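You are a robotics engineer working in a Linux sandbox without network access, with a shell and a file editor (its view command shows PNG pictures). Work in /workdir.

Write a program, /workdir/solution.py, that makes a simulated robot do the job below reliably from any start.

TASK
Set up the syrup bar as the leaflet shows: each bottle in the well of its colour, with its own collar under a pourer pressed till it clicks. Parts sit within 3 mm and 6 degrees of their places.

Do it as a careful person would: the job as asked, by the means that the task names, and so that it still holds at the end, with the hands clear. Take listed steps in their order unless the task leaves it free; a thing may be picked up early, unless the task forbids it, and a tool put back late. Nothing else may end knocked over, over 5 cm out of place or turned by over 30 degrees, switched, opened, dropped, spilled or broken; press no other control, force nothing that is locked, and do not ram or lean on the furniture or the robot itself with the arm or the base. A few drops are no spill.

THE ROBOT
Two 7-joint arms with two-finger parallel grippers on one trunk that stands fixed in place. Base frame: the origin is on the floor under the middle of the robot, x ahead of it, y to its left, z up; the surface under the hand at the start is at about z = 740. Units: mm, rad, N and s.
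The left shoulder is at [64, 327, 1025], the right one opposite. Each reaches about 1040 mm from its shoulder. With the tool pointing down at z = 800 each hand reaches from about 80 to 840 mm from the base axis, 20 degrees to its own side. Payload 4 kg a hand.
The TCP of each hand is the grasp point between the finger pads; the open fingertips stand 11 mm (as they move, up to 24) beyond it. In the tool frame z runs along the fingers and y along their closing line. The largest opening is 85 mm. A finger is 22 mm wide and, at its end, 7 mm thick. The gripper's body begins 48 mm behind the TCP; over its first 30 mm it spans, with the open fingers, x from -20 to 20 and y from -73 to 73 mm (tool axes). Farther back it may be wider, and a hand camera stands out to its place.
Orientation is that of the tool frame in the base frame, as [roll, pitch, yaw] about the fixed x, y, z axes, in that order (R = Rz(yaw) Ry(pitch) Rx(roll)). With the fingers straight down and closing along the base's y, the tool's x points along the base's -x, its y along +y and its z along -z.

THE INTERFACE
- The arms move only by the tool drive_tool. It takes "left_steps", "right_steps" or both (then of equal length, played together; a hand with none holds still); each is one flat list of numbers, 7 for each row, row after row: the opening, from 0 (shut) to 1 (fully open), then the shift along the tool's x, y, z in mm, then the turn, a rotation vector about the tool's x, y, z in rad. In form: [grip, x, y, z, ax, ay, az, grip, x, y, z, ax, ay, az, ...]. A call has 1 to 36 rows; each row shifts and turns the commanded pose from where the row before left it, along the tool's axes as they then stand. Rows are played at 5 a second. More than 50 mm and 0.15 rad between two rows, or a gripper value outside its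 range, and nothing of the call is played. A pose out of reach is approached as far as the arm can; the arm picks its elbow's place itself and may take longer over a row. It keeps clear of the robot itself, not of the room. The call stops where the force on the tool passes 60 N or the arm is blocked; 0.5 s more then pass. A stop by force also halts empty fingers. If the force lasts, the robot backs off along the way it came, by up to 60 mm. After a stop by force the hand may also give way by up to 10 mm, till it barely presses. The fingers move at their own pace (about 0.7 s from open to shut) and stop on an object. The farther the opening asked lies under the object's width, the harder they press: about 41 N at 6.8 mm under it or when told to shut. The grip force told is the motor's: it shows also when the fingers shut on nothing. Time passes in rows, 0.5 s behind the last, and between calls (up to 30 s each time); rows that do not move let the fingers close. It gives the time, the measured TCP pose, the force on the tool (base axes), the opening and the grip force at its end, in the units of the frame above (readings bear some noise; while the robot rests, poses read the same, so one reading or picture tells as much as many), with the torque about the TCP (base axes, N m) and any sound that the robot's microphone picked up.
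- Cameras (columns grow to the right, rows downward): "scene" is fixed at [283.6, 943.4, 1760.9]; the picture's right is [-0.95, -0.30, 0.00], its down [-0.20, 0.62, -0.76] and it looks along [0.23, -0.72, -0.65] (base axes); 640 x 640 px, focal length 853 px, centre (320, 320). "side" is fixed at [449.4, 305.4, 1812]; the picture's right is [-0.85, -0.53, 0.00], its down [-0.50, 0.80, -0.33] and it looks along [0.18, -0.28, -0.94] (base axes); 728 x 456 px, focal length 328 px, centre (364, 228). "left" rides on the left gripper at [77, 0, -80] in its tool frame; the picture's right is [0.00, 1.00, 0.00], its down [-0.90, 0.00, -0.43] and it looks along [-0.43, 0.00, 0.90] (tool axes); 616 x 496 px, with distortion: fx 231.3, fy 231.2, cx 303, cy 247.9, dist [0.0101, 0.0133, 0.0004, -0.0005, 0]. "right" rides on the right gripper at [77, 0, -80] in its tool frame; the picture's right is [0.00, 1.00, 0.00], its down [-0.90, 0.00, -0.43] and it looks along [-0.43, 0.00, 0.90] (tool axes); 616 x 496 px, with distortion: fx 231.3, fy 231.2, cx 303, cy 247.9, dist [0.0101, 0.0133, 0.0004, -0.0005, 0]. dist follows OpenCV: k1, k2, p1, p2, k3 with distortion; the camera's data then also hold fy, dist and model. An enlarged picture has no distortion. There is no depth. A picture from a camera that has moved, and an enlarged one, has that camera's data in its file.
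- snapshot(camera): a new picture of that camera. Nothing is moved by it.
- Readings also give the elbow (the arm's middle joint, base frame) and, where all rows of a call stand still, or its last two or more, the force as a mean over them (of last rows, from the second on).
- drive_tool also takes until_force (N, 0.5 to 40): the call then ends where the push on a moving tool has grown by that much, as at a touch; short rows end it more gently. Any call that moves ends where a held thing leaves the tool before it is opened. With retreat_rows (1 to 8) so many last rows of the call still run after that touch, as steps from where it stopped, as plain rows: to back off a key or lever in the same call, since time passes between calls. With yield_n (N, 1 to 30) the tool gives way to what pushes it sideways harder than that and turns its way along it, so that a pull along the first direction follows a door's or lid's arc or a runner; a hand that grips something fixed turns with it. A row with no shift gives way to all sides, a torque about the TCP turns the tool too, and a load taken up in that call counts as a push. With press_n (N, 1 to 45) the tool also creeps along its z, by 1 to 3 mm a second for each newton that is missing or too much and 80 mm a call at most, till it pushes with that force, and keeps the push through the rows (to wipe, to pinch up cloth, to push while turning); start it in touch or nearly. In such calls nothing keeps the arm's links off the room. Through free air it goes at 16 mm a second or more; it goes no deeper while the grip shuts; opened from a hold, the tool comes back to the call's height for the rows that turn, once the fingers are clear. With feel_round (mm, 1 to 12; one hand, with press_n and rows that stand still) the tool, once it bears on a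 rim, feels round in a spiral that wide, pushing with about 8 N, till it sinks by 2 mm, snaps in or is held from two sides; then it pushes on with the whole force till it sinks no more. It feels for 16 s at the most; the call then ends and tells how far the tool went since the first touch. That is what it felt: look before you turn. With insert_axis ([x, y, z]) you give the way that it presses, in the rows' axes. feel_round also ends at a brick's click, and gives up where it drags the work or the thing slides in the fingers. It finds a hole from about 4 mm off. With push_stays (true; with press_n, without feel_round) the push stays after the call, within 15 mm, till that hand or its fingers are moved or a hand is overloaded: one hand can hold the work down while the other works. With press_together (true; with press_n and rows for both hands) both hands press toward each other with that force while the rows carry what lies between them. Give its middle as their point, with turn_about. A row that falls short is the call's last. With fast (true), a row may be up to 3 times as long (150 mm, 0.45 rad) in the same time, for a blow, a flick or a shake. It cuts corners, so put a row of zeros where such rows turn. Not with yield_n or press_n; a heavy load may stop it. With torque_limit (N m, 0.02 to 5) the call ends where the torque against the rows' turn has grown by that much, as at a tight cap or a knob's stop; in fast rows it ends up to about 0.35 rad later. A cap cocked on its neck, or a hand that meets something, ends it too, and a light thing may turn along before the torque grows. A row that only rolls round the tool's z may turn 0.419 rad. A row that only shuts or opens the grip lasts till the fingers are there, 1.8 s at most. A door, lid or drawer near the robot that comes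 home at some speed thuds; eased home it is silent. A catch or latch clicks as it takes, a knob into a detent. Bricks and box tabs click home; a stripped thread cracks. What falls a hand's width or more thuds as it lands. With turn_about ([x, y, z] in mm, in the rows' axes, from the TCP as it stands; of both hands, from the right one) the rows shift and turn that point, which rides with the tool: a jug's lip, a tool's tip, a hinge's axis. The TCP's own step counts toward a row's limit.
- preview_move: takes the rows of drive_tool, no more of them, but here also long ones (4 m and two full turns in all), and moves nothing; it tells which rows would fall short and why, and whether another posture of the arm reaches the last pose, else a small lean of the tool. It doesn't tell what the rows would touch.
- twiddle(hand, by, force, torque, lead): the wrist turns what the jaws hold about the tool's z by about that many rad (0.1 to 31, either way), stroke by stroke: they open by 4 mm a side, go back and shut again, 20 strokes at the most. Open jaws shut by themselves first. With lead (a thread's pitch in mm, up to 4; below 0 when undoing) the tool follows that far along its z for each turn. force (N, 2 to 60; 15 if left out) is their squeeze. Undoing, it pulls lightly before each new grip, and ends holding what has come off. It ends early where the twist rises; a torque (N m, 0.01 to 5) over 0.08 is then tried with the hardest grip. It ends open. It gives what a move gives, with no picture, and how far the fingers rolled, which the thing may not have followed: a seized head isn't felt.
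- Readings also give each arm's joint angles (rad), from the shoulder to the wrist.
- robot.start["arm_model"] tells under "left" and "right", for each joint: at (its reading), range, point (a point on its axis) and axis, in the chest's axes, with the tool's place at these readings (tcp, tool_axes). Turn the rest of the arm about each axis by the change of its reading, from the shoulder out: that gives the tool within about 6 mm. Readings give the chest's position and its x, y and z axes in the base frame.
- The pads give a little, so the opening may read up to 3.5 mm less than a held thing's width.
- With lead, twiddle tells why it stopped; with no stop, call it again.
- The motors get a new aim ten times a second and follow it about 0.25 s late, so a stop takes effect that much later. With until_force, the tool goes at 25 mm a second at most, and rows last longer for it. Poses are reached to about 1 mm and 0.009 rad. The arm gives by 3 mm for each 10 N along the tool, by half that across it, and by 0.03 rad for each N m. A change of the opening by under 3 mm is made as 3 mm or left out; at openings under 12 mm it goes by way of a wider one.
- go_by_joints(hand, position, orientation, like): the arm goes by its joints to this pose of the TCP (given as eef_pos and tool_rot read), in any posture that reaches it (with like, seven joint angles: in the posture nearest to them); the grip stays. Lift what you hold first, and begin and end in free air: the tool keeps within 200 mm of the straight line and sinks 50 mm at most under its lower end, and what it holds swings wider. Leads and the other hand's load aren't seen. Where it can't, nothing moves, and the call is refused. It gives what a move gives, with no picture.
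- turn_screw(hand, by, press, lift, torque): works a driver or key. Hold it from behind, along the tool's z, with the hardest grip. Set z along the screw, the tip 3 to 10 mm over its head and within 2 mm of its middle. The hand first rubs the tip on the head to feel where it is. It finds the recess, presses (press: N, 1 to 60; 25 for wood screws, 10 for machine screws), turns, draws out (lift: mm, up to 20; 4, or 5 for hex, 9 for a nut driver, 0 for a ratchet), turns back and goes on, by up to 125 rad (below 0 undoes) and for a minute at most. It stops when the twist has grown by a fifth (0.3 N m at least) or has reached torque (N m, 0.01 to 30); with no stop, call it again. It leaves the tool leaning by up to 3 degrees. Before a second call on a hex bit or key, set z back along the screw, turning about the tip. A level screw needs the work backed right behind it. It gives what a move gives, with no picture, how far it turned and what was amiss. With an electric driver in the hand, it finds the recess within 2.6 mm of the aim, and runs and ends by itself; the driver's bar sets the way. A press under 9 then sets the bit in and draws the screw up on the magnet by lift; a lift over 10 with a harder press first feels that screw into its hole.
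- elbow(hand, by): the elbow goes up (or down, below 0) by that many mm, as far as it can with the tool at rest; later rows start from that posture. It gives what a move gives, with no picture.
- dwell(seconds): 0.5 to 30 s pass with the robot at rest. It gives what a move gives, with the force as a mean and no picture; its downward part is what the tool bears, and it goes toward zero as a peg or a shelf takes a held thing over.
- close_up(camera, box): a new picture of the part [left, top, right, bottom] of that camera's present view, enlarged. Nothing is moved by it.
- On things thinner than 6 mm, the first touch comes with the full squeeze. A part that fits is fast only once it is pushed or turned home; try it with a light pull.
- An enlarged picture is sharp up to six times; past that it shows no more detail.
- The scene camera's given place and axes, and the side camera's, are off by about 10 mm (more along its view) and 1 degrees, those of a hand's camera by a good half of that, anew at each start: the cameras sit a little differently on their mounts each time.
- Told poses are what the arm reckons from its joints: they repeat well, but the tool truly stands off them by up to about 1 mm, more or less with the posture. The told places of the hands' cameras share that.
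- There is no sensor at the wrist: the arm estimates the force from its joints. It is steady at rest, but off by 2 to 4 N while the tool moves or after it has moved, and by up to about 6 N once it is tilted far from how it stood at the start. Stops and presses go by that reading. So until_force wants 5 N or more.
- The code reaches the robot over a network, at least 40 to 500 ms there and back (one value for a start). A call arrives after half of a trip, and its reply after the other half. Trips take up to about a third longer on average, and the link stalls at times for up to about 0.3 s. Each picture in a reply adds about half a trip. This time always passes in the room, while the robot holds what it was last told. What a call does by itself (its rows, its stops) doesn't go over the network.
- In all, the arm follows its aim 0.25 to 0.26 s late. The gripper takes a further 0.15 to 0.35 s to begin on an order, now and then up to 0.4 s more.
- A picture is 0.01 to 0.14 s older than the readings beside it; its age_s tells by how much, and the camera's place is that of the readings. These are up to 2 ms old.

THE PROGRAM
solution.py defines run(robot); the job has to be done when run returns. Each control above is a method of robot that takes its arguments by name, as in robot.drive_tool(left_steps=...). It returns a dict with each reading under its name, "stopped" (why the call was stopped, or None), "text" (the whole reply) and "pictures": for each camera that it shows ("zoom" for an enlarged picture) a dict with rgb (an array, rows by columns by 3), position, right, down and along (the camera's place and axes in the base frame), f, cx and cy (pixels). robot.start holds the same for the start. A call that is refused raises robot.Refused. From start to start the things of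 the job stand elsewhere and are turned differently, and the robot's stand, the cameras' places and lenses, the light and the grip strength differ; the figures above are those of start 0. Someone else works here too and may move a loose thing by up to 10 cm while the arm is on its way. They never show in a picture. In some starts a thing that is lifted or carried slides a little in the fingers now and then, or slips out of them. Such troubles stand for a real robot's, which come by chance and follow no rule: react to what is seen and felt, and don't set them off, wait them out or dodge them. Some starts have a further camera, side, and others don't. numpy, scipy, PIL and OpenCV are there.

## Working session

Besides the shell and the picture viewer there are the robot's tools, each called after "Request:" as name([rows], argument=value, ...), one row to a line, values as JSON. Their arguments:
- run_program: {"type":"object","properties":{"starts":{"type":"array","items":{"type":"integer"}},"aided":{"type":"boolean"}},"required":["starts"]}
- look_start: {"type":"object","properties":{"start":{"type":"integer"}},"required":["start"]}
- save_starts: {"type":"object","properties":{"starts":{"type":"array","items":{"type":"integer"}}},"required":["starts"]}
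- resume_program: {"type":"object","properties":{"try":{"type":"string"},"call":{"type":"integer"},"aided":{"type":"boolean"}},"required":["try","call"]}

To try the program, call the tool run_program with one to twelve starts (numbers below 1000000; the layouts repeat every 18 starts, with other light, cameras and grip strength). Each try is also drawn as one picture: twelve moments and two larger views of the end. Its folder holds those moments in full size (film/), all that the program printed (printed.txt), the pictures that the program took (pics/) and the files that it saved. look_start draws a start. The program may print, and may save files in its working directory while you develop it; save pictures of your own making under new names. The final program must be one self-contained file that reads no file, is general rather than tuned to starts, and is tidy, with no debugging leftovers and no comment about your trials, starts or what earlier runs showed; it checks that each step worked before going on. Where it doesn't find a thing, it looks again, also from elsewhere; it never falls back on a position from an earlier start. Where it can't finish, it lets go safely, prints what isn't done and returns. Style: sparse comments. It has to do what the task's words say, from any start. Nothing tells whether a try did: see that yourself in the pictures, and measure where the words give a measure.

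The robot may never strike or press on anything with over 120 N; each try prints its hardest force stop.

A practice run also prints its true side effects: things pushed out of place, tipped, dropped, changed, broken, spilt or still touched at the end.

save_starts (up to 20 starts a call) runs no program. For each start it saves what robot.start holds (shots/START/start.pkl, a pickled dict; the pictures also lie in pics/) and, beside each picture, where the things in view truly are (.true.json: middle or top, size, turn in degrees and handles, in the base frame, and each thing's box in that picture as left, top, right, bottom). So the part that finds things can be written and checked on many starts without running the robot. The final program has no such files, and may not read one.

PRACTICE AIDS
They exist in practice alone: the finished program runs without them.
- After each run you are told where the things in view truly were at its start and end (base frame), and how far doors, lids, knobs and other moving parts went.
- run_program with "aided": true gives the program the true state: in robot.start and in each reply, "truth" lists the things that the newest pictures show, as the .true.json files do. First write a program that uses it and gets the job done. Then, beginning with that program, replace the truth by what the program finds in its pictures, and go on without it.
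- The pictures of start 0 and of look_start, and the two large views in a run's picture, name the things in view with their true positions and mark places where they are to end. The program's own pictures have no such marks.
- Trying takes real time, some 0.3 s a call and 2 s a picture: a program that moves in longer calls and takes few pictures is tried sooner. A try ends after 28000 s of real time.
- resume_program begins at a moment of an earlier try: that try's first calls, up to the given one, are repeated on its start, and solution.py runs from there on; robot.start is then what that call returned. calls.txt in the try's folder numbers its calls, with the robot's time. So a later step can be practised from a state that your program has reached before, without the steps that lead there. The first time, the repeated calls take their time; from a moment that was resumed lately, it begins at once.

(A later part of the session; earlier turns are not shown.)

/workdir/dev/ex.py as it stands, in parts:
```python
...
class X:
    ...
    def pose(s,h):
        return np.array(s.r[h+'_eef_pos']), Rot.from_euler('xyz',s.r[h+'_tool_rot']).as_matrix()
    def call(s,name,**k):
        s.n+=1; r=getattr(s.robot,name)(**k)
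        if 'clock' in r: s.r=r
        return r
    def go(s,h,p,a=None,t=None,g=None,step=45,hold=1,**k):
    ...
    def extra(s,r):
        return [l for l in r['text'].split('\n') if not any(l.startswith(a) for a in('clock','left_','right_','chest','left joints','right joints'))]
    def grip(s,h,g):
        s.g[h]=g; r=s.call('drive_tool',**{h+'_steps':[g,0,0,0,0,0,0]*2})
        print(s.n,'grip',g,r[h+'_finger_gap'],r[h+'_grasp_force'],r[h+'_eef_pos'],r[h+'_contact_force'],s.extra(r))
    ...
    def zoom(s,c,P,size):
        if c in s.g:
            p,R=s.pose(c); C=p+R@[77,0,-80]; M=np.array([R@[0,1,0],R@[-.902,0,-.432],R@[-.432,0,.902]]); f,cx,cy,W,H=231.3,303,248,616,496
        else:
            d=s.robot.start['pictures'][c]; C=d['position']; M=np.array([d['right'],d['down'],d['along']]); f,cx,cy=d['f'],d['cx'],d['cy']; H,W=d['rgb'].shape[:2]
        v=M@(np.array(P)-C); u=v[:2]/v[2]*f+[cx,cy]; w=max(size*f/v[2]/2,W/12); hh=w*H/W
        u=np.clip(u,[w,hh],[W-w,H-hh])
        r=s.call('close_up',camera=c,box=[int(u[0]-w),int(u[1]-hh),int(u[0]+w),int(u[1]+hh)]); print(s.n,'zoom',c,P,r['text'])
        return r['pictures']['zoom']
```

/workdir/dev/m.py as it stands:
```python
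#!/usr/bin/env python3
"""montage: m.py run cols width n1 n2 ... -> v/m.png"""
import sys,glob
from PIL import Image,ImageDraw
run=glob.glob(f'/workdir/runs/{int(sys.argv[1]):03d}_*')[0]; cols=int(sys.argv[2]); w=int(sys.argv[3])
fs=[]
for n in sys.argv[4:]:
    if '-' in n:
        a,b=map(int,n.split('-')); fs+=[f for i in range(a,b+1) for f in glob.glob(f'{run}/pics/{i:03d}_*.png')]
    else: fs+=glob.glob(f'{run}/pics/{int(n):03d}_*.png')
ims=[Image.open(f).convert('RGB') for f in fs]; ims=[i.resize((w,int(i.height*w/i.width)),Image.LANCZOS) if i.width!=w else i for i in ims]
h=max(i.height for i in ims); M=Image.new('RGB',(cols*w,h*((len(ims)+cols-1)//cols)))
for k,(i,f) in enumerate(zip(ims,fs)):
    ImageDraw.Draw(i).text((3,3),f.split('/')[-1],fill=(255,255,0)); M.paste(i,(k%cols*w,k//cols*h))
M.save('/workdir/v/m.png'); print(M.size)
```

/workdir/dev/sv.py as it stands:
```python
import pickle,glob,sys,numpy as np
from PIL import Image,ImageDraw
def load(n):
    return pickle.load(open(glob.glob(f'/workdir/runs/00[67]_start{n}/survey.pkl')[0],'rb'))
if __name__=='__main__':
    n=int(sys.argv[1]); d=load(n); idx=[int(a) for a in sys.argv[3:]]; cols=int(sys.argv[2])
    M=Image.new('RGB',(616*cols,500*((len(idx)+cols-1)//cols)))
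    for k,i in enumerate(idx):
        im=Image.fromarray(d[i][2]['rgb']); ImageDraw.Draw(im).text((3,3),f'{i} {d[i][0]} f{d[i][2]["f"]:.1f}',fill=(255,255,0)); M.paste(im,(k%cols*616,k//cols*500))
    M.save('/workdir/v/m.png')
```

Request:
resume_program(try="009_start0", call=56)

```text
start 0: the program crashed; ended at 95 s after 12 calls; force stops 0; side effects: none; picture: runs/010_start0/film.png
truly, at the start (base frame, mm): red syrup bottle middle [592.0, 401.0, 814.0], turned 172.0 degrees; red collar middle [406.0, -26.0, 746.0], turned -107.0 degrees; yellow syrup bottle middle [726.0, 210.0, 814.0], turned -117.0 degrees; yellow collar middle [513.0, 179.0, 746.0], turned -40.0 degrees; green syrup bottle middle [682.0, 332.0, 814.0], turned -12.0 degrees; green collar middle [544.0, 64.0, 746.0], turned 39.0 degrees; purple syrup bottle middle [598.0, 209.0, 814.0], turned -128.0 degrees; purple collar middle [428.0, -114.0, 746.0], turned 27.0 degrees; blue syrup bottle middle [485.0, 279.0, 814.0], turned 131.0 degrees; blue collar middle [395.0, -188.0, 746.0], turned -6.0 degrees; white straw cup middle [382.0, -409.0, 800.0], turned 101.0 degrees; sign post middle [696.0, -419.0, 844.0], turned -99.0 degrees; sign post middle [761.0, -429.0, 844.0], turned -99.0 degrees; pink sign middle [595.0, -324.0, 765.0], turned 179.0 degrees; black pourer middle [526.0, -8.0, 756.0], turned -109.0 degrees; black pourer middle [797.0, 91.0, 756.0], turned -11.0 degrees
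truly, at the end (base frame, mm): red syrup bottle middle [681.0, 131.0, 820.0], turned 153.0 degrees; red collar middle [681.0, 131.0, 874.0], turned -88.0 degrees; yellow syrup bottle middle [726.0, 210.0, 814.0], turned -117.0 degrees; yellow collar middle [513.0, 179.0, 746.0], turned -40.0 degrees; green syrup bottle middle [682.0, 332.0, 814.0], turned -12.0 degrees; green collar middle [544.0, 64.0, 746.0], turned 39.0 degrees; purple syrup bottle middle [598.0, 209.0, 814.0], turned -128.0 degrees; purple collar middle [428.0, -114.0, 746.0], turned 27.0 degrees; blue syrup bottle middle [485.0, 279.0, 814.0], turned 131.0 degrees; blue collar middle [395.0, -188.0, 746.0], turned -6.0 degrees; white straw cup middle [382.0, -409.0, 800.0], turned 101.0 degrees; sign post middle [696.0, -419.0, 844.0], turned -99.0 degrees; sign post middle [761.0, -429.0, 844.0], turned -99.0 degrees; pink sign middle [595.0, -324.0, 765.0], turned 179.0 degrees; black pourer middle [681.0, 131.0, 907.0], turned 165.0 degrees; black pourer middle [797.0, 91.0, 756.0], turned -11.0 degrees
press 10 {} 2.2 [671.9, 133.7, 918.6] [3.136, 0.792, 2.873] [-1.0, -1.7, 10.4] 31.7 None []
2 zoom right [np.float64(680.6), np.float64(130.5), 895] 3.25 times; it has an f, cx and cy of its own
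press 20 {} 2.4 [672.5, 134.0, 917.9] [3.133, 0.803, 2.869] [-3.3, -2.2, 19.4] 31.7 None []
4 zoom right [np.float64(680.6), np.float64(130.5), 895] 3.23 times; it has an f, cx and cy of its own
press 32 {} 2.4 [675.0, 134.8, 911.1] [3.109, 0.822, 2.85] [-2.8, -3.3, 31.5] 31.7 None []
6 zoom right [np.float64(680.6), np.float64(130.5), 895] 3.10 times; it has an f, cx and cy of its own
press 45 {} 3.1 [675.6, 133.5, 903.2] [3.119, 0.831, 2.852] [-2.1, -1.2, 3.0] 32.4 stopped in row 8 (right hand): the arm was blocked (hand on something outside); the commanded pose is now the measured one ['stops so far: 1', 'stopped in row 8 (right hand): the arm was blocked (hand on something outside); the commanded pose is now the measured one']
8 zoom right [np.float64(680.6), np.float64(130.5), 895] 3.03 times; it has an f, cx and cy of its own
9 grip 0.6 50.9 0.0 [675.9, 133.4, 902.9] [1.1, -0.4, 1.2] ['stops so far: 1']
10 zoom right [np.float64(680.6), np.float64(130.5), 895] 3.01 times; it has an f, cx and cy of its own
11 right [640.2 143.  936.6] 164.4 -47.6 err [ 0.2  0.7 -0.7] [-0.007 -0.002  0.008] None [0.965, 0.984, -0.026, 0.956, 0.934, 1.093, 1.478] F [1.1, 1.3, -0.4] gap 50.9 0.1 ['stops so far: 1']
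12 zoom right [np.float64(680.6), np.float64(130.5), 895] 4.22 times; it has an f, cx and cy of its own
Traceback (most recent call last):
  File "solution.py", line 14, in run
    x.go(h,p-R[:,2]*50); x.zoom(h,[*W,895],100); x.zoom('scene',[*W,880],200)
                                                 ~~~~~~^^^^^^^^^^^^^^^^^^^^^^
  File "/workdir/dev/ex.py", line 49, in zoom
    d=s.robot.start['pictures'][c]; C=d['position']; M=np.array([d['right'],d['down'],d['along']]); f,cx,cy=d['f'],d['cx'],d['cy']; H,W=d['rgb'].shape[:2]
      ~~~~~~~~~~~~~~~~~~~~~~~~~^^^
KeyError: 'scene'
```

```bash
cd /workdir; ls runs/010_start0/pics | grep png | tr '\n' ' '; python3 dev/m.py 10 3 460 70-100
```

```text
072_zoom.png 074_zoom.png 076_zoom.png 079_zoom.png 081_zoom.png 083_zoom.png (1380, 746)
```

View /workdir/v/m.png

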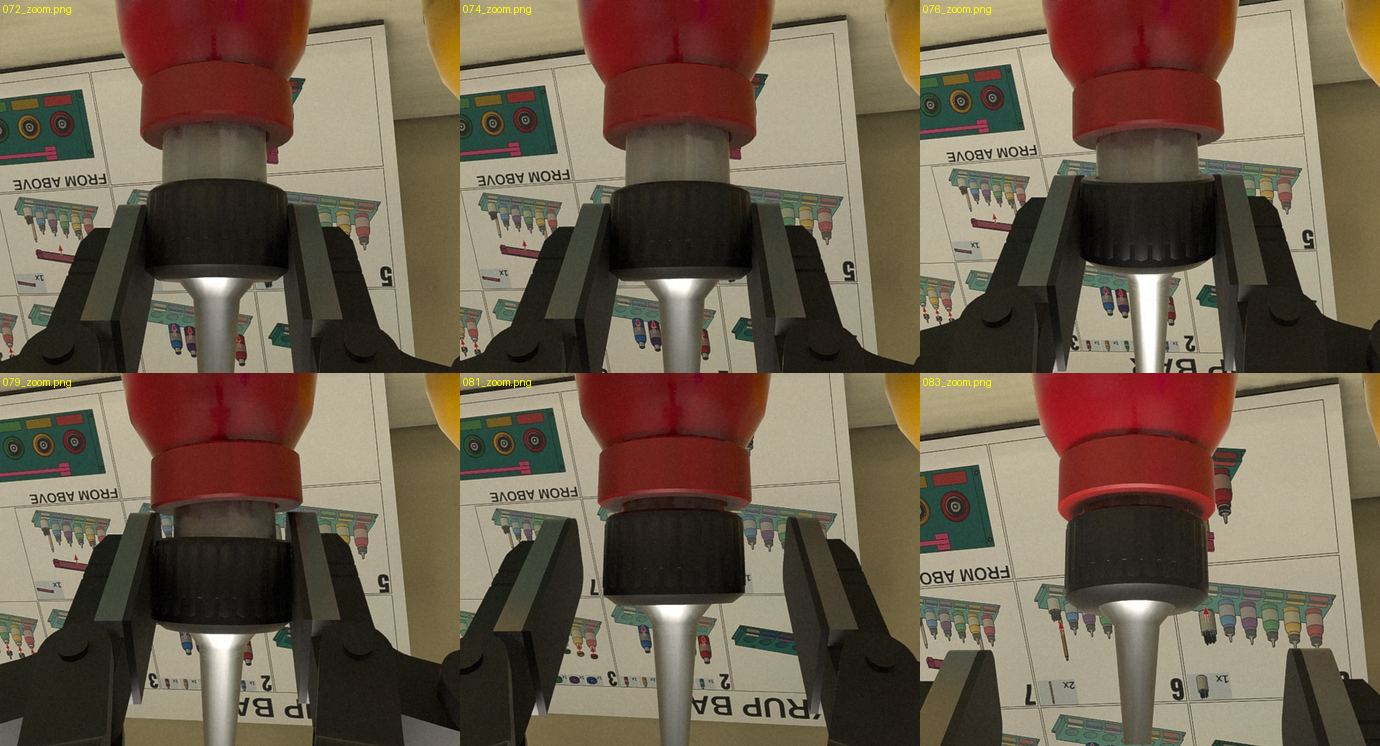

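```bash
cd /workdir; cat >> dev/ex.py <<'E'
    def press(x,h,n,rows,**k):
        p,R=x.pose(h); t=x.r['clock']
        r=x.call('drive_tool',**{h+'_steps':[x.g[h],0,0,0,0,0,0]*rows},press_n=n,insert_axis=list(R.T@[0,0,-1]),**k)
        print(x.n,'press',n,k,round(r['clock']-t,1),r[h+'_eef_pos'],r[h+'_tool_rot'],r[h+'_contact_force'],r[h+'_finger_gap'],r['stopped'],x.extra(r))
E
sed -i "s/d=s.robot.start\['pictures'\]\[c\];/d=pickle.load(open('\/workdir\/shots\/0\/start.pkl','rb'))['pictures'][c];/; s/print(s.n,'zoom',c,P,r\['text'\])/pass/" dev/ex.py
cat > solution.py <<'E'
import sys; sys.path.insert(0,'/workdir/dev')
from ex import *
def run(robot):
    x=X(robot); W=np.array([680.6,130.5]); h='right'; x.g[h]=0; x.az[h]=165
    x.press(h,9,3,feel_round=3); x.zoom(h,[*W,895],100)
    x.grip(h,.6); x.zoom(h,[*W,895],100); p,R=x.pose(h)
    x.go(h,p-R[:,2]*60); x.zoom(h,[*W,895],100)
    x.go(h,[560,0,1050],110,0); x.go(h,[430,-400,1100],0,10)
    h='left'; x.g[h]=.17
    x.go(h,[*W,1020],-10,0); x.go(h,[*W,945],step=25); x.zoom(h,[*W,905],100); x.zoom('scene',[*W,890],160)
    x.go(h,[*W,915],step=4,until_force=6,hold=0)
    for n in (8,15,22,30,38,45): x.press(h,n,6)
    x.zoom(h,[*W,905],100); x.zoom('scene',[*W,890],160)
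    x.go(h,[*W,1000]);x.zoom('scene',[*W,890],160)
E
```

```text
(no output)
```

Request:
resume_program(try="009_start0", call=56)

```text
start 0: the program ran to its end; ended at 116 s after 23 calls; force stops 0; side effects: none; picture: runs/011_start0/film.png
truly, at the start (base frame, mm): red syrup bottle middle [592.0, 401.0, 814.0], turned 172.0 degrees; red collar middle [406.0, -26.0, 746.0], turned -107.0 degrees; yellow syrup bottle middle [726.0, 210.0, 814.0], turned -117.0 degrees; yellow collar middle [513.0, 179.0, 746.0], turned -40.0 degrees; green syrup bottle middle [682.0, 332.0, 814.0], turned -12.0 degrees; green collar middle [544.0, 64.0, 746.0], turned 39.0 degrees; purple syrup bottle middle [598.0, 209.0, 814.0], turned -128.0 degrees; purple collar middle [428.0, -114.0, 746.0], turned 27.0 degrees; blue syrup bottle middle [485.0, 279.0, 814.0], turned 131.0 degrees; blue collar middle [395.0, -188.0, 746.0], turned -6.0 degrees; white straw cup middle [382.0, -409.0, 800.0], turned 101.0 degrees; sign post middle [696.0, -419.0, 844.0], turned -99.0 degrees; sign post middle [761.0, -429.0, 844.0], turned -99.0 degrees; pink sign middle [595.0, -324.0, 765.0], turned 179.0 degrees; black pourer middle [526.0, -8.0, 756.0], turned -109.0 degrees; black pourer middle [797.0, 91.0, 756.0], turned -11.0 degrees
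truly, at the end (base frame, mm): red syrup bottle middle [681.0, 130.0, 820.0], turned 153.0 degrees; red collar middle [681.0, 130.0, 874.0], turned -97.0 degrees; yellow syrup bottle middle [726.0, 210.0, 814.0], turned -117.0 degrees; yellow collar middle [513.0, 179.0, 746.0], turned -40.0 degrees; green syrup bottle middle [682.0, 332.0, 814.0], turned -12.0 degrees; green collar middle [544.0, 64.0, 746.0], turned 39.0 degrees; purple syrup bottle middle [598.0, 209.0, 814.0], turned -128.0 degrees; purple collar middle [428.0, -114.0, 746.0], turned 27.0 degrees; blue syrup bottle middle [485.0, 279.0, 814.0], turned 131.0 degrees; blue collar middle [395.0, -188.0, 746.0], turned -6.0 degrees; white straw cup middle [382.0, -409.0, 800.0], turned 101.0 degrees; sign post middle [696.0, -419.0, 844.0], turned -99.0 degrees; sign post middle [761.0, -429.0, 844.0], turned -99.0 degrees; pink sign middle [595.0, -324.0, 765.0], turned 179.0 degrees; black pourer middle [681.0, 130.0, 906.0], turned 164.0 degrees; black pourer middle [797.0, 91.0, 756.0], turned -11.0 degrees
3] 31.7 stopped in row 3 (right hand): it sank and bears again, or is held from two sides; the commanded pose is now the measured one ['the right tool went since the first touch: [-1.2, -0.2, -10.4]', 'stopped in row 3 (right hand): it sank and bears again, or is held from two sides; the commanded pose is now the measured one']
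3 grip 0.6 51.6 0.1 [670.7, 133.2, 908.1] [1.7, 0.2, 0.7] []
5 right [629.4 144.7 950.1] 164.7 -45.6 err [ 0.1  0.1 -0.2] [ 0.003  0.    -0.003] None [0.958, 0.96, -0.059, 0.937, 0.904, 1.14, 1.538] F [1.5, 0.6, 0.3] gap 51.6 0.0 []
7 right [ 560.    0. 1050.] 110 0 err [-0.2 -0.  -0.2] [-0.002  0.002 -0.002] None [0.478, 0.761, -0.293, 0.742, 0.201, 1.655, 1.246] F [1.5, -0.4, -0.4] gap 51.6 0.1 []
8 right [ 430. -400. 1100.] 0 10 err [-1.6  0.1 -1.2] [-0.003  0.     0.006] None [-0.099, 0.021, 0.126, 1.682, -0.042, 1.265, 0.229] F [0.7, -0.2, -0.1] gap 51.6 0.1 []
9 left [ 680.6  130.5 1020. ] -10 0 err [-0.1  0.2 -0.5] [-0.002 -0.     0.   ] None [0.349, 0.953, 0.202, 0.424, -0.169, 1.772, -0.089] F [-0.2, 0.3, 0.1] gap 14.4 0.2 []
10 left [680.6 130.5 945. ] -10.0 0.0 err [-0.2  0.4  0.5] [-0.002 -0.    -0.   ] None [0.37, 0.932, 0.195, 0.71, -0.159, 1.51, -0.068] F [-0.4, 0.6, 0.4] gap 14.4 0.0 []
13 left [680.6 130.5 915. ] -10.0 0.0 err [ 0.3 -0.8 10.5] [-0.002 -0.002 -0.   ] stopped in row 8 (left hand): the force on the tool changed by as much as was asked; the commanded pose now lies on the row's line, as far along as the tool got [0.386, 0.942, 0.232, 0.752, -0.19, 1.463, -0.052] F [-0.3, 0.4, 1.3] gap 14.4 0.2 ["stopped in row 8 (left hand): the force on the tool changed by as much as was asked; the commanded pose now lies on the row's line, as far along as the tool got"]
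14 press 8 {} 1.9 [681.0, 130.2, 925.4] [-3.14, -0.003, -0.174] [-1.1, 0.2, 8.3] 14.4 None []
15 press 15 {} 1.8 [681.9, 129.8, 925.4] [-3.14, -0.007, -0.176] [-2.2, 0.3, 15.8] 14.4 None []
16 press 22 {} 1.8 [681.9, 129.8, 925.3] [-3.14, -0.01, -0.176] [-3.1, 0.2, 21.8] 14.4 None []
17 press 30 {} 1.8 [682.7, 129.5, 924.7] [3.141, -0.014, -0.176] [-4.4, 0.7, 29.3] 14.4 None ['heard: snap']
18 press 38 {} 1.8 [683.0, 129.2, 924.7] [-3.14, -0.019, -0.176] [-5.4, 1.4, 37.8] 14.9 None []
19 press 45 {} 1.9 [683.4, 129.2, 924.6] [3.141, -0.024, -0.176] [-6.5, 1.4, 44.7] 14.9 None []
22 left [ 680.6  130.5 1000. ] -10.1 1.4 err [ -1.5   0.7 -36.2] [ 0.006 -0.019 -0.002] None [0.38, 0.92, 0.229, 0.677, -0.176, 1.553, -0.063] F [0.7, 0.4, 1.7] gap 14.4 0.1 []
```

```bash
cd /workdir; cat > solution.py <<'E'
import sys; sys.path.insert(0,'/workdir/dev')
from ex import *
def run(robot):
    x=X(robot); h='left'; x.g[h]=0; x.az[h]=-10
    P=np.array([677.5,131,934.6]); out=open('log.txt','w'); so=sys.stdout; sys.stdout=open('v.txt','w')
    def call(rows,**k):
        t=x.r['clock']; r=x.call('drive_tool',left_steps=rows,**k); r['dt']=round(r['clock']-t,1); return r
    for d in [(0,0),(2,0),(-2,0),(0,2),(0,-2),(2.5,2.5),(-2.5,-2.5)]:
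        x.go(h,P+[*d,10],-10,15); x.go(h,P+[*d,-7],-10,15); T0=np.array(x.r['left_ft_torque']); F0=np.array(x.r['left_contact_force'])
        r=x.go(h,P+[*d,-20],-10,15,step=4,until_force=6,hold=0)
        print(d,'touch',r['left_eef_pos'],bool(r['stopped']),file=out)
        if not r['stopped']: continue
        ax=list(x.pose(h)[1].T@[0,0,-1])
        r=call([0.]*35,press_n=10,insert_axis=ax)
        print('   press',r['dt'],r['left_eef_pos'],(r['left_contact_force']-F0).round(1),(r['left_ft_torque']-T0).round(2),file=out)
        r=call([0.]*21,press_n=8,insert_axis=ax,feel_round=4)
        print('   feel',r['dt'],r['left_eef_pos'],r['left_tool_rot'],[l[:90] for l in x.extra(r)],file=out)
        x.go(h,x.pose(h)[0]+[0,0,45],step=15)
    out.close(); sys.stdout=so
E
```

```text
(no output)
```

Request:
resume_program(try="009_start0", call=13)

```text
start 0: the program ran to its end; ended at 145 s after 36 calls; force stops 0; side effects: sy strawberry is still touched; picture: runs/012_start0/film.png
truly, at the start (base frame, mm): red syrup bottle middle [592.0, 401.0, 814.0], turned 172.0 degrees; red collar middle [406.0, -26.0, 746.0], turned -107.0 degrees; yellow syrup bottle middle [726.0, 210.0, 814.0], turned -117.0 degrees; yellow collar middle [513.0, 179.0, 746.0], turned -40.0 degrees; green syrup bottle middle [682.0, 332.0, 814.0], turned -12.0 degrees; green collar middle [544.0, 64.0, 746.0], turned 39.0 degrees; purple syrup bottle middle [598.0, 209.0, 814.0], turned -128.0 degrees; purple collar middle [428.0, -114.0, 746.0], turned 27.0 degrees; blue syrup bottle middle [485.0, 279.0, 814.0], turned 131.0 degrees; blue collar middle [395.0, -188.0, 746.0], turned -6.0 degrees; white straw cup middle [382.0, -409.0, 800.0], turned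 101.0 degrees; sign post middle [696.0, -419.0, 844.0], turned -99.0 degrees; sign post middle [761.0, -429.0, 844.0], turned -99.0 degrees; pink sign middle [595.0, -324.0, 765.0], turned 179.0 degrees; black pourer middle [526.0, -8.0, 756.0], turned -109.0 degrees; black pourer middle [797.0, 91.0, 756.0], turned -11.0 degrees
truly, at the end (base frame, mm): red syrup bottle middle [669.0, 131.0, 888.0], turned 161.0 degrees; red collar middle [406.0, -26.0, 746.0], turned -107.0 degrees; yellow syrup bottle middle [726.0, 210.0, 814.0], turned -117.0 degrees; yellow collar middle [513.0, 179.0, 746.0], turned -40.0 degrees; green syrup bottle middle [682.0, 332.0, 814.0], turned -12.0 degrees; green collar middle [544.0, 64.0, 746.0], turned 39.0 degrees; purple syrup bottle middle [598.0, 209.0, 814.0], turned -128.0 degrees; purple collar middle [428.0, -114.0, 746.0], turned 27.0 degrees; blue syrup bottle middle [485.0, 279.0, 814.0], turned 131.0 degrees; blue collar middle [395.0, -188.0, 746.0], turned -6.0 degrees; white straw cup middle [382.0, -409.0, 800.0], turned 101.0 degrees; sign post middle [696.0, -419.0, 844.0], turned -99.0 degrees; sign post middle [761.0, -429.0, 844.0], turned -99.0 degrees; pink sign middle [595.0, -324.0, 765.0], turned 179.0 degrees; black pourer middle [526.0, -8.0, 756.0], turned -109.0 degrees; black pourer middle [797.0, 91.0, 756.0], turned -11.0 degrees
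```

```bash
cd /workdir; cat runs/012_start0/log.txt
```

```text
(0, 0) touch [677.7, 130.8, 915.3] False
(2, 0) touch [679.3, 130.6, 922.6] True
   press 1.6 [679.6, 130.1, 902.3] [-0.8  0.7  1.2] [ 0.04 -0.06  0.14]
   feel 17.6 [675.8, 129.7, 895.5] [-3.14, -0.281, -0.149] ['the left tool went since the first touch: [-4.0, -0.6, -0.7]']
(-2, 0) touch [675.6, 130.8, 915.2] False
(0, 2) touch [677.4, 132.2, 922.4] True
   press 1.7 [677.2, 132.2, 902.0] [-0.7 -1.8 -2.1] [-0.32 -0.15 -0.09]
   feel 17.6 [677.9, 132.3, 895.7] [3.136, -0.272, -0.155] ['the left tool went since the first touch: [0.7, 0.4, 0.0]']
(0, -2) touch [677.0, 129.9, 921.7] True
   press 1.9 [677.2, 129.6, 919.0] [0.2 0.8 3.2] [ 0.8  -0.01  0.08]
   feel 18.5 [677.2, 128.5, 895.6] [-3.14, -0.269, -0.181] ['the left tool went since the first touch: [-0.1, -0.7, 0.0]']
(2.5, 2.5) touch [679.4, 132.5, 922.6] True
   press 1.6 [679.9, 132.1, 922.6] [-2.4 -1.6  9. ] [-0.08  0.33  0.09]
   feel 4.6 [677.6, 130.7, 895.5] [-3.138, -0.314, -0.194] ['the left tool went since the first touch: [-2.1, -1.6, -27.1]', 'stopped in row 3 (left hand): it sank and bears again, or is held from two sides; the comm']
(-2.5, -2.5) touch [674.3, 128.2, 924.2] True
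   press 1.6 [675.8, 129.2, 924.0] [0.  0.1 9. ] [-0.2  -0.04 -0.24]
   feel 16.9 [679.3, 131.1, 922.6] [-3.141, -0.259, -0.159] ['the left tool went since the first touch: [3.4, 2.0, -1.3]']
```

```bash
cd /workdir; cat > dev/col.py <<'E'
import sys; sys.path.insert(0,'/workdir/dev')
from sv import *; import json,cv2
def truth(n):
    th={}
    for f in glob.glob(f'/workdir/shots/{n}/pics/*.true.json'):
        for t in json.load(open(f))['things']: th[(t['name'],tuple(t['centre']))]=t
    return list(th.values())
if __name__=='__main__':
  for n in range(0,18):
    d=load(n)
    for h in ('left','right'):
        t=[]
        for hh,k,p,r in d:
            if hh!=h or k!='wide': continue
            X,Y=np.meshgrid(np.arange(340,860,12),np.arange(-500,500,12)); P=np.stack([X,Y,X*0+740],-1).reshape(-1,3)
            q=(P-p['position'])@np.array([p['right'],p['down'],p['along']]).T; uv=(q[:,:2]/q[:,2:]*p['f']+[p['cx'],p['cy']]).astype(int)
            ok=(q[:,2]>0)&(uv[:,0]>0)&(uv[:,0]<616)&(uv[:,1]>0)&(uv[:,1]<290)
            t.append(np.median(p['rgb'][uv[ok,1],uv[ok,0]],0))
        t=np.array(t); print(n,h,t[:,1],(t[:,0]/t[:,1]).round(2),(t[:,2]/t[:,1]).round(2))
E
python3 dev/col.py | cut -c1-170 | awk 'NR%3==0'; python3 dev/sv.py 12 3 3 5 7 13 15 19
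```

```text
1 left [156. 127. 134. 119. 129. 136. 122.] [1.04 1.06 1.04 1.07 1.07 1.04 1.12] [0.85 0.87 0.84 0.87 0.86 0.87 0.9 ]
2 right [162. 150. 150. 151. 161. 149. 157.] [1.08 1.08 1.09 1.07 1.07 1.08 1.11] [0.78 0.81 0.77 0.81 0.78 0.77 0.77]
4 left [153. 123. 141. 116. 122. 137. 112.] [1.09 1.1  1.09 1.   1.08 1.08 1.09] [0.79 0.77 0.78 0.84 0.81 0.8  0.85]
5 right [155.  123.5 156.  127.  147.  143.  129. ] [1.03 1.03 1.03 0.91 1.01 1.05 0.97] [0.86 0.86 0.85 0.85 0.9  0.85 0.88]
7 left [179. 138. 162. 121. 151. 134. 144.] [1.04 1.06 1.04 1.   1.04 1.04 1.06] [0.81 0.8  0.8  0.84 0.83 0.84 0.83]
8 right [202. 176. 228. 178. 198. 185. 171.] [1.05 1.06 1.06 1.02 1.07 1.06 1.05] [0.77 0.79 0.76 0.77 0.79 0.77 0.8 ]
10 left [217.  162.  205.  169.  166.  182.  144.5] [1.02 1.03 1.02 0.98 1.02 1.02 1.04] [0.88 0.87 0.89 0.92 0.93 0.88 0.9 ]
11 right [179. 162. 163. 156. 174. 171. 170.] [1.04 1.02 1.05 0.99 1.03 1.06 1.04] [0.82 0.8  0.8  0.83 0.83 0.82 0.82]
13 left [172. 140. 154. 119. 134. 147. 137.] [1.01 1.01 1.01 1.02 1.02 1.01 1.04] [0.84 0.82 0.83 0.88 0.84 0.84 0.84]
14 right [154. 128. 140. 125. 129. 128. 158.] [1.05 1.03 1.07 0.94 1.05 1.06 1.06] [0.8  0.82 0.79 0.8  0.83 0.8  0.82]
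16 left [176. 161. 163. 151. 158. 173. 158.] [1.06 1.05 1.06 1.05 1.05 1.05 1.08] [0.8  0.78 0.8  0.85 0.8  0.79 0.8 ]
17 right [132.  114.  124.  117.5 121.  119.  129. ] [1.03 1.04 1.05 0.95 1.04 1.07 1.07] [0.79 0.8  0.78 0.8  0.86 0.81 0.83]
```

View /workdir/v/m.png

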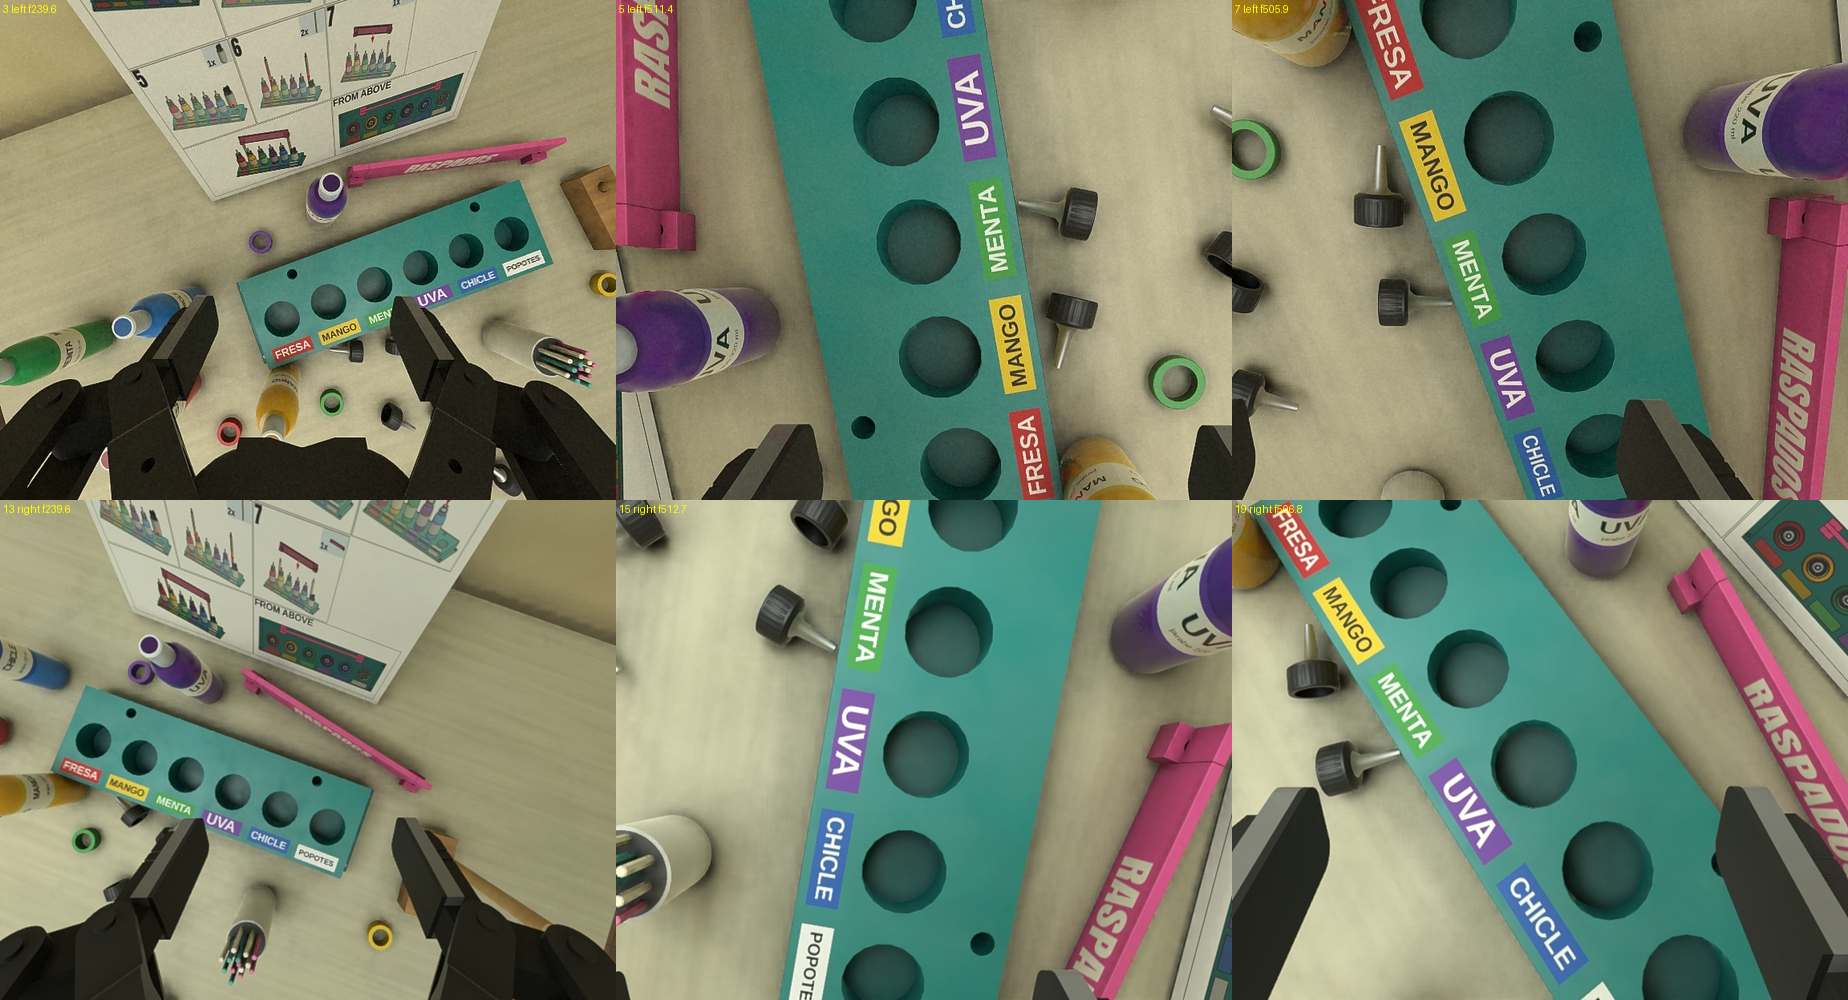

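```bash
mkdir -p /workdir/src; cd /workdir; cat > src/a_base.py <<'E'
"""Sets up the syrup bar: bottles, collars, pourers, straw cup, posts and sign, in this order."""
import cv2
import numpy as np
from scipy.ndimage import gaussian_filter1d, map_coordinates
from scipy.optimize import least_squares
from scipy.spatial.transform import Rotation

UP = np.array([0.0, 0.0, 1.0])
TABLE = 740.0
BENCH = (300.0, 1000.0, -640.0, 600.0)
FLAVOURS = ("red", "yellow", "green", "purple", "blue")

# The rack in its own frame: origin on the table amid the wells, x toward the post holes.
RACK_TOP, WELL_FLOOR = 35.0, 6.0
RACK_FRONT, RACK_BACK, RACK_END = -61.8, 71.8, 221.8
WELLS = np.array([[0.0, (2.5 - i) * 72] for i in range(6)])
HOLES = np.array([[56.0, 144.0], [56.0, -144.0]])


def unit(v):
    return v / np.maximum(np.linalg.norm(v, axis=-1, keepdims=True), 1e-9)


def dot(a, b):
    return (a * b).sum(-1)


def turn(axis, degrees):
    return Rotation.from_rotvec(np.multiply.outer(np.radians(degrees), np.eye(3)["xyz".index(axis)])).as_matrix()


def pose(rot=np.eye(3), pos=(0, 0, 0)):
    rot, pos = np.asarray(rot, float), np.asarray(pos, float)
    out = np.zeros(np.broadcast_shapes(rot.shape[:-2], pos.shape[:-1]) + (4, 4))
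    out[..., :3, :3], out[..., :3, 3], out[..., 3, 3] = rot, pos, 1
    return out


def shifted(frame, by):
    out = frame.copy()
    out[..., :3, 3] += by
    return out


def apply(frame, points):
    return np.asarray(points, float) @ np.swapaxes(frame[..., :3, :3], -1, -2) + (
        frame[..., None, :3, 3] if frame.ndim > 2 else frame[:3, 3])


def angle_between(a, b):
    return np.degrees(np.arccos(np.clip((dot(a[..., :3, :3], b[..., :3, :3]).sum(-1) - 1) / 2, -1, 1)))


def ring(radius, z, count=32):
    t = np.arange(count) * 2 * np.pi / count
    return np.c_[radius * np.cos(t), radius * np.sin(t), np.full(count, float(z))]


def lathe(*profile):
    return np.vstack([ring(radius, z) for radius, z in profile])


def box(xs, ys, zs):
    return np.array([[x, y, z] for x in xs for y in ys for z in zs], float)


def tip_reach(gap):
    """How far the fingertips stand beyond the TCP at this opening."""
    return 24 - 51.4 * (1 - np.sqrt(1 - ((gap / 2 - 4.5) / 57.15) ** 2))
E
cat > dev/build.py <<'E'
import glob,sys
def build(dev=True,out='/workdir/solution.py'):
    s='\n\n'.join(open(f).read() for f in sorted(glob.glob('/workdir/src/*.py')))
    if dev: s+='\n\n'+open('/workdir/dev/wrap.py').read()
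    open(out,'w').write(s)
if __name__=='__main__': build(dev='final' not in sys.argv)
E
cat > dev/lib.py <<'E'
import sys,glob; sys.path.insert(0,'/workdir/dev')
for _f in sorted(glob.glob('/workdir/src/*.py')): exec(compile(open(_f).read(),_f,'exec'))
from sv import load
from col import truth
import pickle,time
from PIL import Image,ImageDraw
np.set_printoptions(suppress=True,linewidth=200,precision=2)
def reading_pose(r,h): return pose(Rotation.from_euler('xyz',r[h+'_tool_rot']).as_matrix(),r[h+'_eef_pos'])
def survey(n):
    eyes={h:Eye() for h in('left','right')}
    return eyes,[View(p,eyes[h],reading_pose(r,h),r[h+'_finger_gap']) for h,k,p,r in load(n)]
def sheet(ims,cols,f='/workdir/v/m.png'):
    ims=[np.ascontiguousarray(i if i.ndim==3 else np.dstack([i]*3)).clip(0,255).astype(np.uint8) for i in ims]
    h=max(i.shape[0] for i in ims); w=max(i.shape[1] for i in ims); M=np.zeros((h*((len(ims)+cols-1)//cols),w*cols,3),np.uint8)
    for k,i in enumerate(ims): M[k//cols*h:k//cols*h+i.shape[0],k%cols*w:k%cols*w+i.shape[1]]=i
    Image.fromarray(M).save(f)
E
cat > src/b_see.py <<'E'
class Eye:
    """What is learnt about one hand camera: its offset on the mount and its colour gains."""

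    def __init__(self):
        self.mount = np.zeros(7)
        self.gain = np.ones(3)


class View:
    def __init__(self, picture, eye, tool, gap):
        self.rgb, self.eye, self.tool, self.gap = picture["rgb"], eye, tool, gap
        self.f = picture["f"]
        self.centre = np.array([picture["cx"], picture["cy"]]) - 0.5
        self.place = np.array(picture["position"], float)
        self.axes = Rotation.from_matrix([picture["right"], picture["down"], picture["along"]]).as_matrix()
        self.size = np.array(self.rgb.shape[1::-1])
        self.maps = {}

    def camera(self, mount=None):
        mount = self.eye.mount if mount is None else mount
        return self.place + mount[:3] @ self.axes, cv2.Rodrigues(mount[3:6])[0] @ self.axes, self.f * (1 + mount[6])

    def project(self, points, mount=None):
        place, axes, f = self.camera(mount)
        q = (points - place) @ axes.T
        return q[..., :2] / np.maximum(q[..., 2:], 5.0) * f + self.centre

    def scale(self, points):
        place, axes, f = self.camera()
        return f / np.maximum((points - place) @ axes[2], 5.0)

    def sample(self, image, points):
        """The image's values where these points show, NaN outside of it."""
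        uv = self.project(points).astype(np.float32)
        flat = uv.reshape(-1, uv.shape[-2], 2) if uv.ndim > 2 else uv[None]
        out = cv2.remap(image, flat, None, cv2.INTER_LINEAR, borderValue=(np.nan,) * 4)
        return out.reshape(uv.shape[:-1] + image.shape[2:])

    def map(self, name):
        """The balanced picture, or how much each pixel looks like the named colour."""
        if name not in self.maps:
            if name == "rgb":
                self.maps[name] = cv2.GaussianBlur(self.rgb * self.eye.gain.astype(np.float32), (0, 0), 0.6)
            elif name == "hsv":
                self.maps[name] = cv2.cvtColor(self.map("rgb"), cv2.COLOR_RGB2HSV)
            else:
                hue, sat, val = cv2.split(self.map("hsv"))
                low, high, least = HUES[name]
                off = abs((hue - (low + high) / 2 + 180) % 360 - 180) - (high - low) / 2
                self.maps[name] = (np.clip(0.5 - off / 8, 0, 1) * np.clip(0.5 + (sat - least) / 0.12, 0, 1)
                                   * np.clip((val - 0.07) / 0.05, 0, 1))
        return self.maps[name]


HUES = {"teal": (155, 195, 0.35)}


def grid(xs, ys, z):
    x, y = np.meshgrid(xs, ys, indexing="ij")
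    return np.stack([x, y, np.full(x.shape, float(z))], -1)


def balance(views):
    """Sets a camera's gains so that the table top shows in its true colour at brightness 1."""
    points = grid(np.arange(340, 860, 8.0), np.arange(-500, 500, 8.0), TABLE)
    seen = np.vstack([v.sample(v.rgb.astype(np.float32), points).reshape(-1, 3) for v in views])
    seen = seen[np.isfinite(seen[:, 0])]
    seen = seen[(seen.min(1) > 0.55 * seen.max(1)) & (seen[:, 1] > 60) & (seen.max(1) < 250)]
    level = np.median(seen[:, 1])
    views[0].eye.gain = np.array([1.05, 1, 0.8]) / np.median(seen / seen[:, 1:2], 0) / level


def find_edges(image, uv, normal, reach):
    """Offset along each normal to the steepest rise of the image, with that slope and the value past it."""
    steps = np.arange(-reach - 2, reach + 2.1, 0.5)
    at = uv[:, None] + normal[:, None] * steps[:, None]
    line = map_coordinates(image, [at[..., 1], at[..., 0]], order=1, cval=np.nan)
    slope = gaussian_filter1d(line, 2, axis=1, order=1)
    slope[~np.isfinite(line).all(1)] = 0
    rows = np.arange(len(uv))
    best = slope[:, 4:-4].argmax(1) + 4
    before, peak, after = (slope[rows, best + d] for d in (-1, 0, 1))
    fine = 0.25 * (before - after) / np.minimum(before - 2 * peak + after, -1e-9)
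    peak = np.where((peak >= before) & (peak >= after), peak, 0)
    return steps[best] + fine.clip(-0.5, 0.5), peak, line[rows, best + 4]


def rack_edges():
    """Points on the edges of the rack's top, each with the direction toward the teal side."""
    circle = ring(1, 0, 40)
    points = [circle * 25.68 + [*at, 0] for at in WELLS] + [circle[::2] * 7.41 + [*at, 0] for at in HOLES]
    inward = [circle] * 6 + [circle[::2]] * 2
    for a, b, count, way in (((RACK_BACK, -215), (RACK_BACK, 215), 40, (-1, 0)),
                             ((RACK_FRONT, -215), (RACK_FRONT, 215), 40, (1, 0)),
                             ((-55, RACK_END), (65, RACK_END), 14, (0, -1)),
                             ((-55, -RACK_END), (65, -RACK_END), 14, (0, 1))):
        points.append(np.linspace([*a, 0], [*b, 0], count))
        inward.append(np.tile([*way, 0], (count, 1)))
    return np.vstack(points) + UP * RACK_TOP, np.vstack(inward)


def find_rack(views):
    xs, ys = np.arange(400, 950, 4.0), np.arange(-520, 520, 4.0)
    layers = np.array([v.sample(v.map("teal"), grid(xs, ys, TABLE + RACK_TOP)) for v in views])
    teal = np.nansum(layers, 0) / (np.isfinite(layers).sum(0) + 1)
    best = (0, None)
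    for yaw in range(-30, 31, 2):
        q = grid(np.arange(-240, 241, 4.0), np.arange(-280, 281, 4.0), 0) @ turn("z", yaw)
        edge = np.maximum(abs(q[..., 0] - 5) - 67, abs(q[..., 1]) - RACK_END - 8)
        kernel = np.where(edge < 0, 1, np.where(edge < 30, -1, 0)).astype(np.float32)
        kernel[(edge < 0) & (q[..., 0] < -35)] = 0
        score = cv2.filter2D(teal.astype(np.float32), -1, kernel, borderType=cv2.BORDER_CONSTANT) / (kernel > 0).sum()
        i, j = np.unravel_index(score.argmax(), score.shape)
        if score[i, j] > best[0]:
            best = (score[i, j], np.array([xs[i], ys[j], TABLE, yaw]))
    return best[1] if best[0] > 0.25 else None


def calibrate(views, rack):
    """Fits the rack's pose and both cameras' mounts to the rack's edges. Returns the pose and the misfit."""
    points, inward = rack_edges()
    eyes = list({id(v.eye): v.eye for v in views}.values())
    frame = lambda p: pose(turn("z", p[3]), p[:3])
    mount = lambda p, eye: p[4 + 7 * eyes.index(eye):][:7]
    spread = np.tile([8, 8, 8, 0.015, 0.015, 0.015, 0.01], len(eyes))
    params = np.r_[rack, np.concatenate([eye.mount for eye in eyes])]
    for reach in (22, 16, 12, 8, 5, 3, 2, 1.5):
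        world = apply(frame(params), points)
        way = inward @ frame(params)[:3, :3].T
        found = []
        for view in views:
            uv, scale = view.project(world), view.scale(world)
            along = unit(view.project(world + 0.1 * np.cross(way, UP)) - uv)
            normal = along[:, ::-1] * [1, -1]
            normal *= np.sign(dot(view.project(world + 0.1 * way) - uv, normal))[:, None]
            rgb = view.map("rgb")
            offset, slope, past = find_edges(rgb[..., 1] - 0.8 * rgb[..., 0], uv, normal,
                                             max(3, int(reach * np.median(scale))))
            ok = (slope > 0.01) & (past > 0.28)
            found.append((view, ok, (uv + normal * offset[:, None])[ok], normal[ok] / scale[ok, None]))

        def misfit(p):
            world = apply(frame(p), points)
            edges = [dot(v.project(world[ok], mount(p, v.eye)) - uv, normal) for v, ok, uv, normal in found]
            return np.concatenate(edges + [p[4:] / spread * reach / 2])

        fit = least_squares(misfit, params, loss="cauchy", f_scale=reach / 4, x_scale="jac", max_nfev=12)
        params = fit.x
        for eye in eyes:
            eye.mount = mount(params, eye).copy()
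    return frame(params), np.median(abs(fit.fun)), len(fit.fun)
E
cat > dev/t1.py <<'E'
from lib import *
out={}
for n in range(18):
    t0=time.time(); eyes,vs=survey(n)
    for e in eyes.values(): balance([v for v in vs if v.eye is e and v.f<250])
    r=find_rack([v for v in vs if v.f<250]); R,m,c=calibrate(vs,r)
    print(n,r,R[:3,3],round(np.degrees(np.arctan2(R[1,0],R[0,0])),2),round(m,2),c,*[(e.mount*[1,1,1,57,57,57,100]).round(1) for e in eyes.values()],round(time.time()-t0,1))
    out[n]=(R,{h:(e.mount,e.gain) for h,e in eyes.items()})
pickle.dump(out,open('/workdir/dev/cal.pkl','wb'))
E
cd dev; python3 t1.py
```

```text
0 [676. -56. 740.   0.] [680.93 -49.79 739.96] -0.05 0.3 6000 [-2.6 -0.3  1.6 -0.1  0.6 -0.   0.2] [ 4.2 -2.7 -7.3 -0.3  0.2 -0.4  0.5] 1.1
1 [680.  52. 740.   0.] [681.25  50.13 741.18] -0.06 0.3 5632 [ 0.3 -1.  -4.8  0.5  0.4  0.8  0.4] [-0.6  1.   6.5 -0.5 -0.5 -0.7 -0.7] 1.2
2 [676. -48. 740.   0.] [678.99 -51.4  740.41] 0.03 0.33 5999 [ 2.9 -3.4 -4.8 -0.4  0.8 -0.   0.2] [-3.3  4.3  0.3 -0.8 -0.   0.3 -1. ] 1.0
3 [ 684. -160.  740.   -2.] [ 680.13 -150.8   739.87] 0.01 0.34 5543 [2.6 6.9 9.9 0.3 0.2 0.1 1. ] [-4.3 -8.8  4.1 -0.7  0.4  0.4 -0.4] 1.2
4 [684. -52. 740.   0.] [679.95 -50.95 740.47] -0.0 0.3 5954 [-2.4  0.5 -1.2  0.3 -0.4  0.1  0.7] [-5.1 -4.9  6.9  0.5 -0.4  0.6 -0.8] 0.9
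5 [684.  56. 740.   0.] [680.65  52.32 740.51] 0.07 0.32 5528 [ 0.8 -2.6  2.7 -0.   0.4  0.6  0.7] [-3.5  1.7  7.9  0.7 -0.8  0.2 -1.4] 1.3
6 [680. -48. 740.   0.] [680.01 -50.64 740.57] 0.16 0.32 6004 [-5.  -3.5 -3.3  0.5  0.  -0.4  0.4] [-2.2  8.2 -8.6 -0.8 -0.9  0.7 -0.7] 1.0
7 [684. -48. 740.   0.] [679.25 -50.29 739.54] -0.04 0.32 6025 [-6.2 -1.8 -0.9  0.3  0.3 -0.2 -0.6] [-3.   2.6 -5.5  0.   0.7  0.   0.1] 1.0
8 [ 680. -100.  740.    0.] [ 679.6  -101.09  739.16] 0.02 0.32 5829 [ 4.   2.2 22.  -0.7  0.2  0.2 -3.2] [ 3.4 -1.8 -0.3  0.2  0.6 -0.  -0.5] 1.4
9 [ 684. -104.  740.    0.] [ 680.05 -101.05  741.25] 0.05 0.3 5865 [ 0.3  2.1 -4.1  0.1  0.1  0.7 -0. ] [-6.1  1.3  5.9  0.3 -0.   0.6 -0.9] 1.0
10 [ 676. -104.  740.    0.] [ 679.76 -100.32  739.48] -0.02 0.32 5960 [-3.3 -5.7 -1.9  0.1 -0.5  1.  -0.4] [ 2.  -6.7 -2.9  0.1  0.1  0.5 -0.4] 1.0
11 [688.   8. 740.   0.] [681.27   1.09 740.55] -0.03 0.28 5824 [ 5.1  0.2  6.3 -0.8 -0.2  0.1 -0.1] [ 2.5  7.1  5.8  0.6 -0.1 -0.  -0.9] 1.2
12 [684. -52. 740.   0.] [680.87 -49.64 739.5 ] -0.03 0.33 5874 [ 1.9  0.6  3.2  0.2  0.1  0.  -0.7] [ 3.  -6.8  4.8 -0.1  0.1 -0.2  0.4] 1.2
13 [680. -48. 740.   0.] [679.86 -50.9  740.73] 0.04 0.29 5961 [ 0.7 -4.  -5.  -0.3  0.1  0.   0.1] [-6.5  4.2 -4.4 -0.  -0.1  0.1  0.4] 0.9
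14 [680. -52. 740.   0.] [679.6  -48.85 740.27] 0.03 0.37 5934 [-2.5  2.4 -6.  -0.2 -0.4  0.4 -0.1] [ 0.2  1.5 -2.2  0.3 -0.5 -0.1 -0.2] 1.1
15 [684. -52. 740.   0.] [681.13 -49.72 741.53] -0.03 0.41 5656 [-1.8  0.3 10.2  0.3  0.4 -0.2 -0.2] [ 1.3 -1.  14.3  0.4  0.1  0.5 -1.1] 1.1
16 [680. -56. 740.   0.] [679.6  -51.67 741.53] 0.05 0.28 5894 [-1.8  1.1  4.9 -0.3  0.3 -0.1  0.4] [-0.4  1.1 -5.9 -0.1  0.6  0.5  0.2] 0.9
17 [680.   8. 740.   0.] [680.81   0.67 740.  ] -0.06 0.33 5942 [ -2.2   1.4 -10.6  -0.2  -0.2   0.2   0.2] [ 9.8 -1.8  0.3 -0.1 -0.1 -0.2 -1.9] 1.2
```

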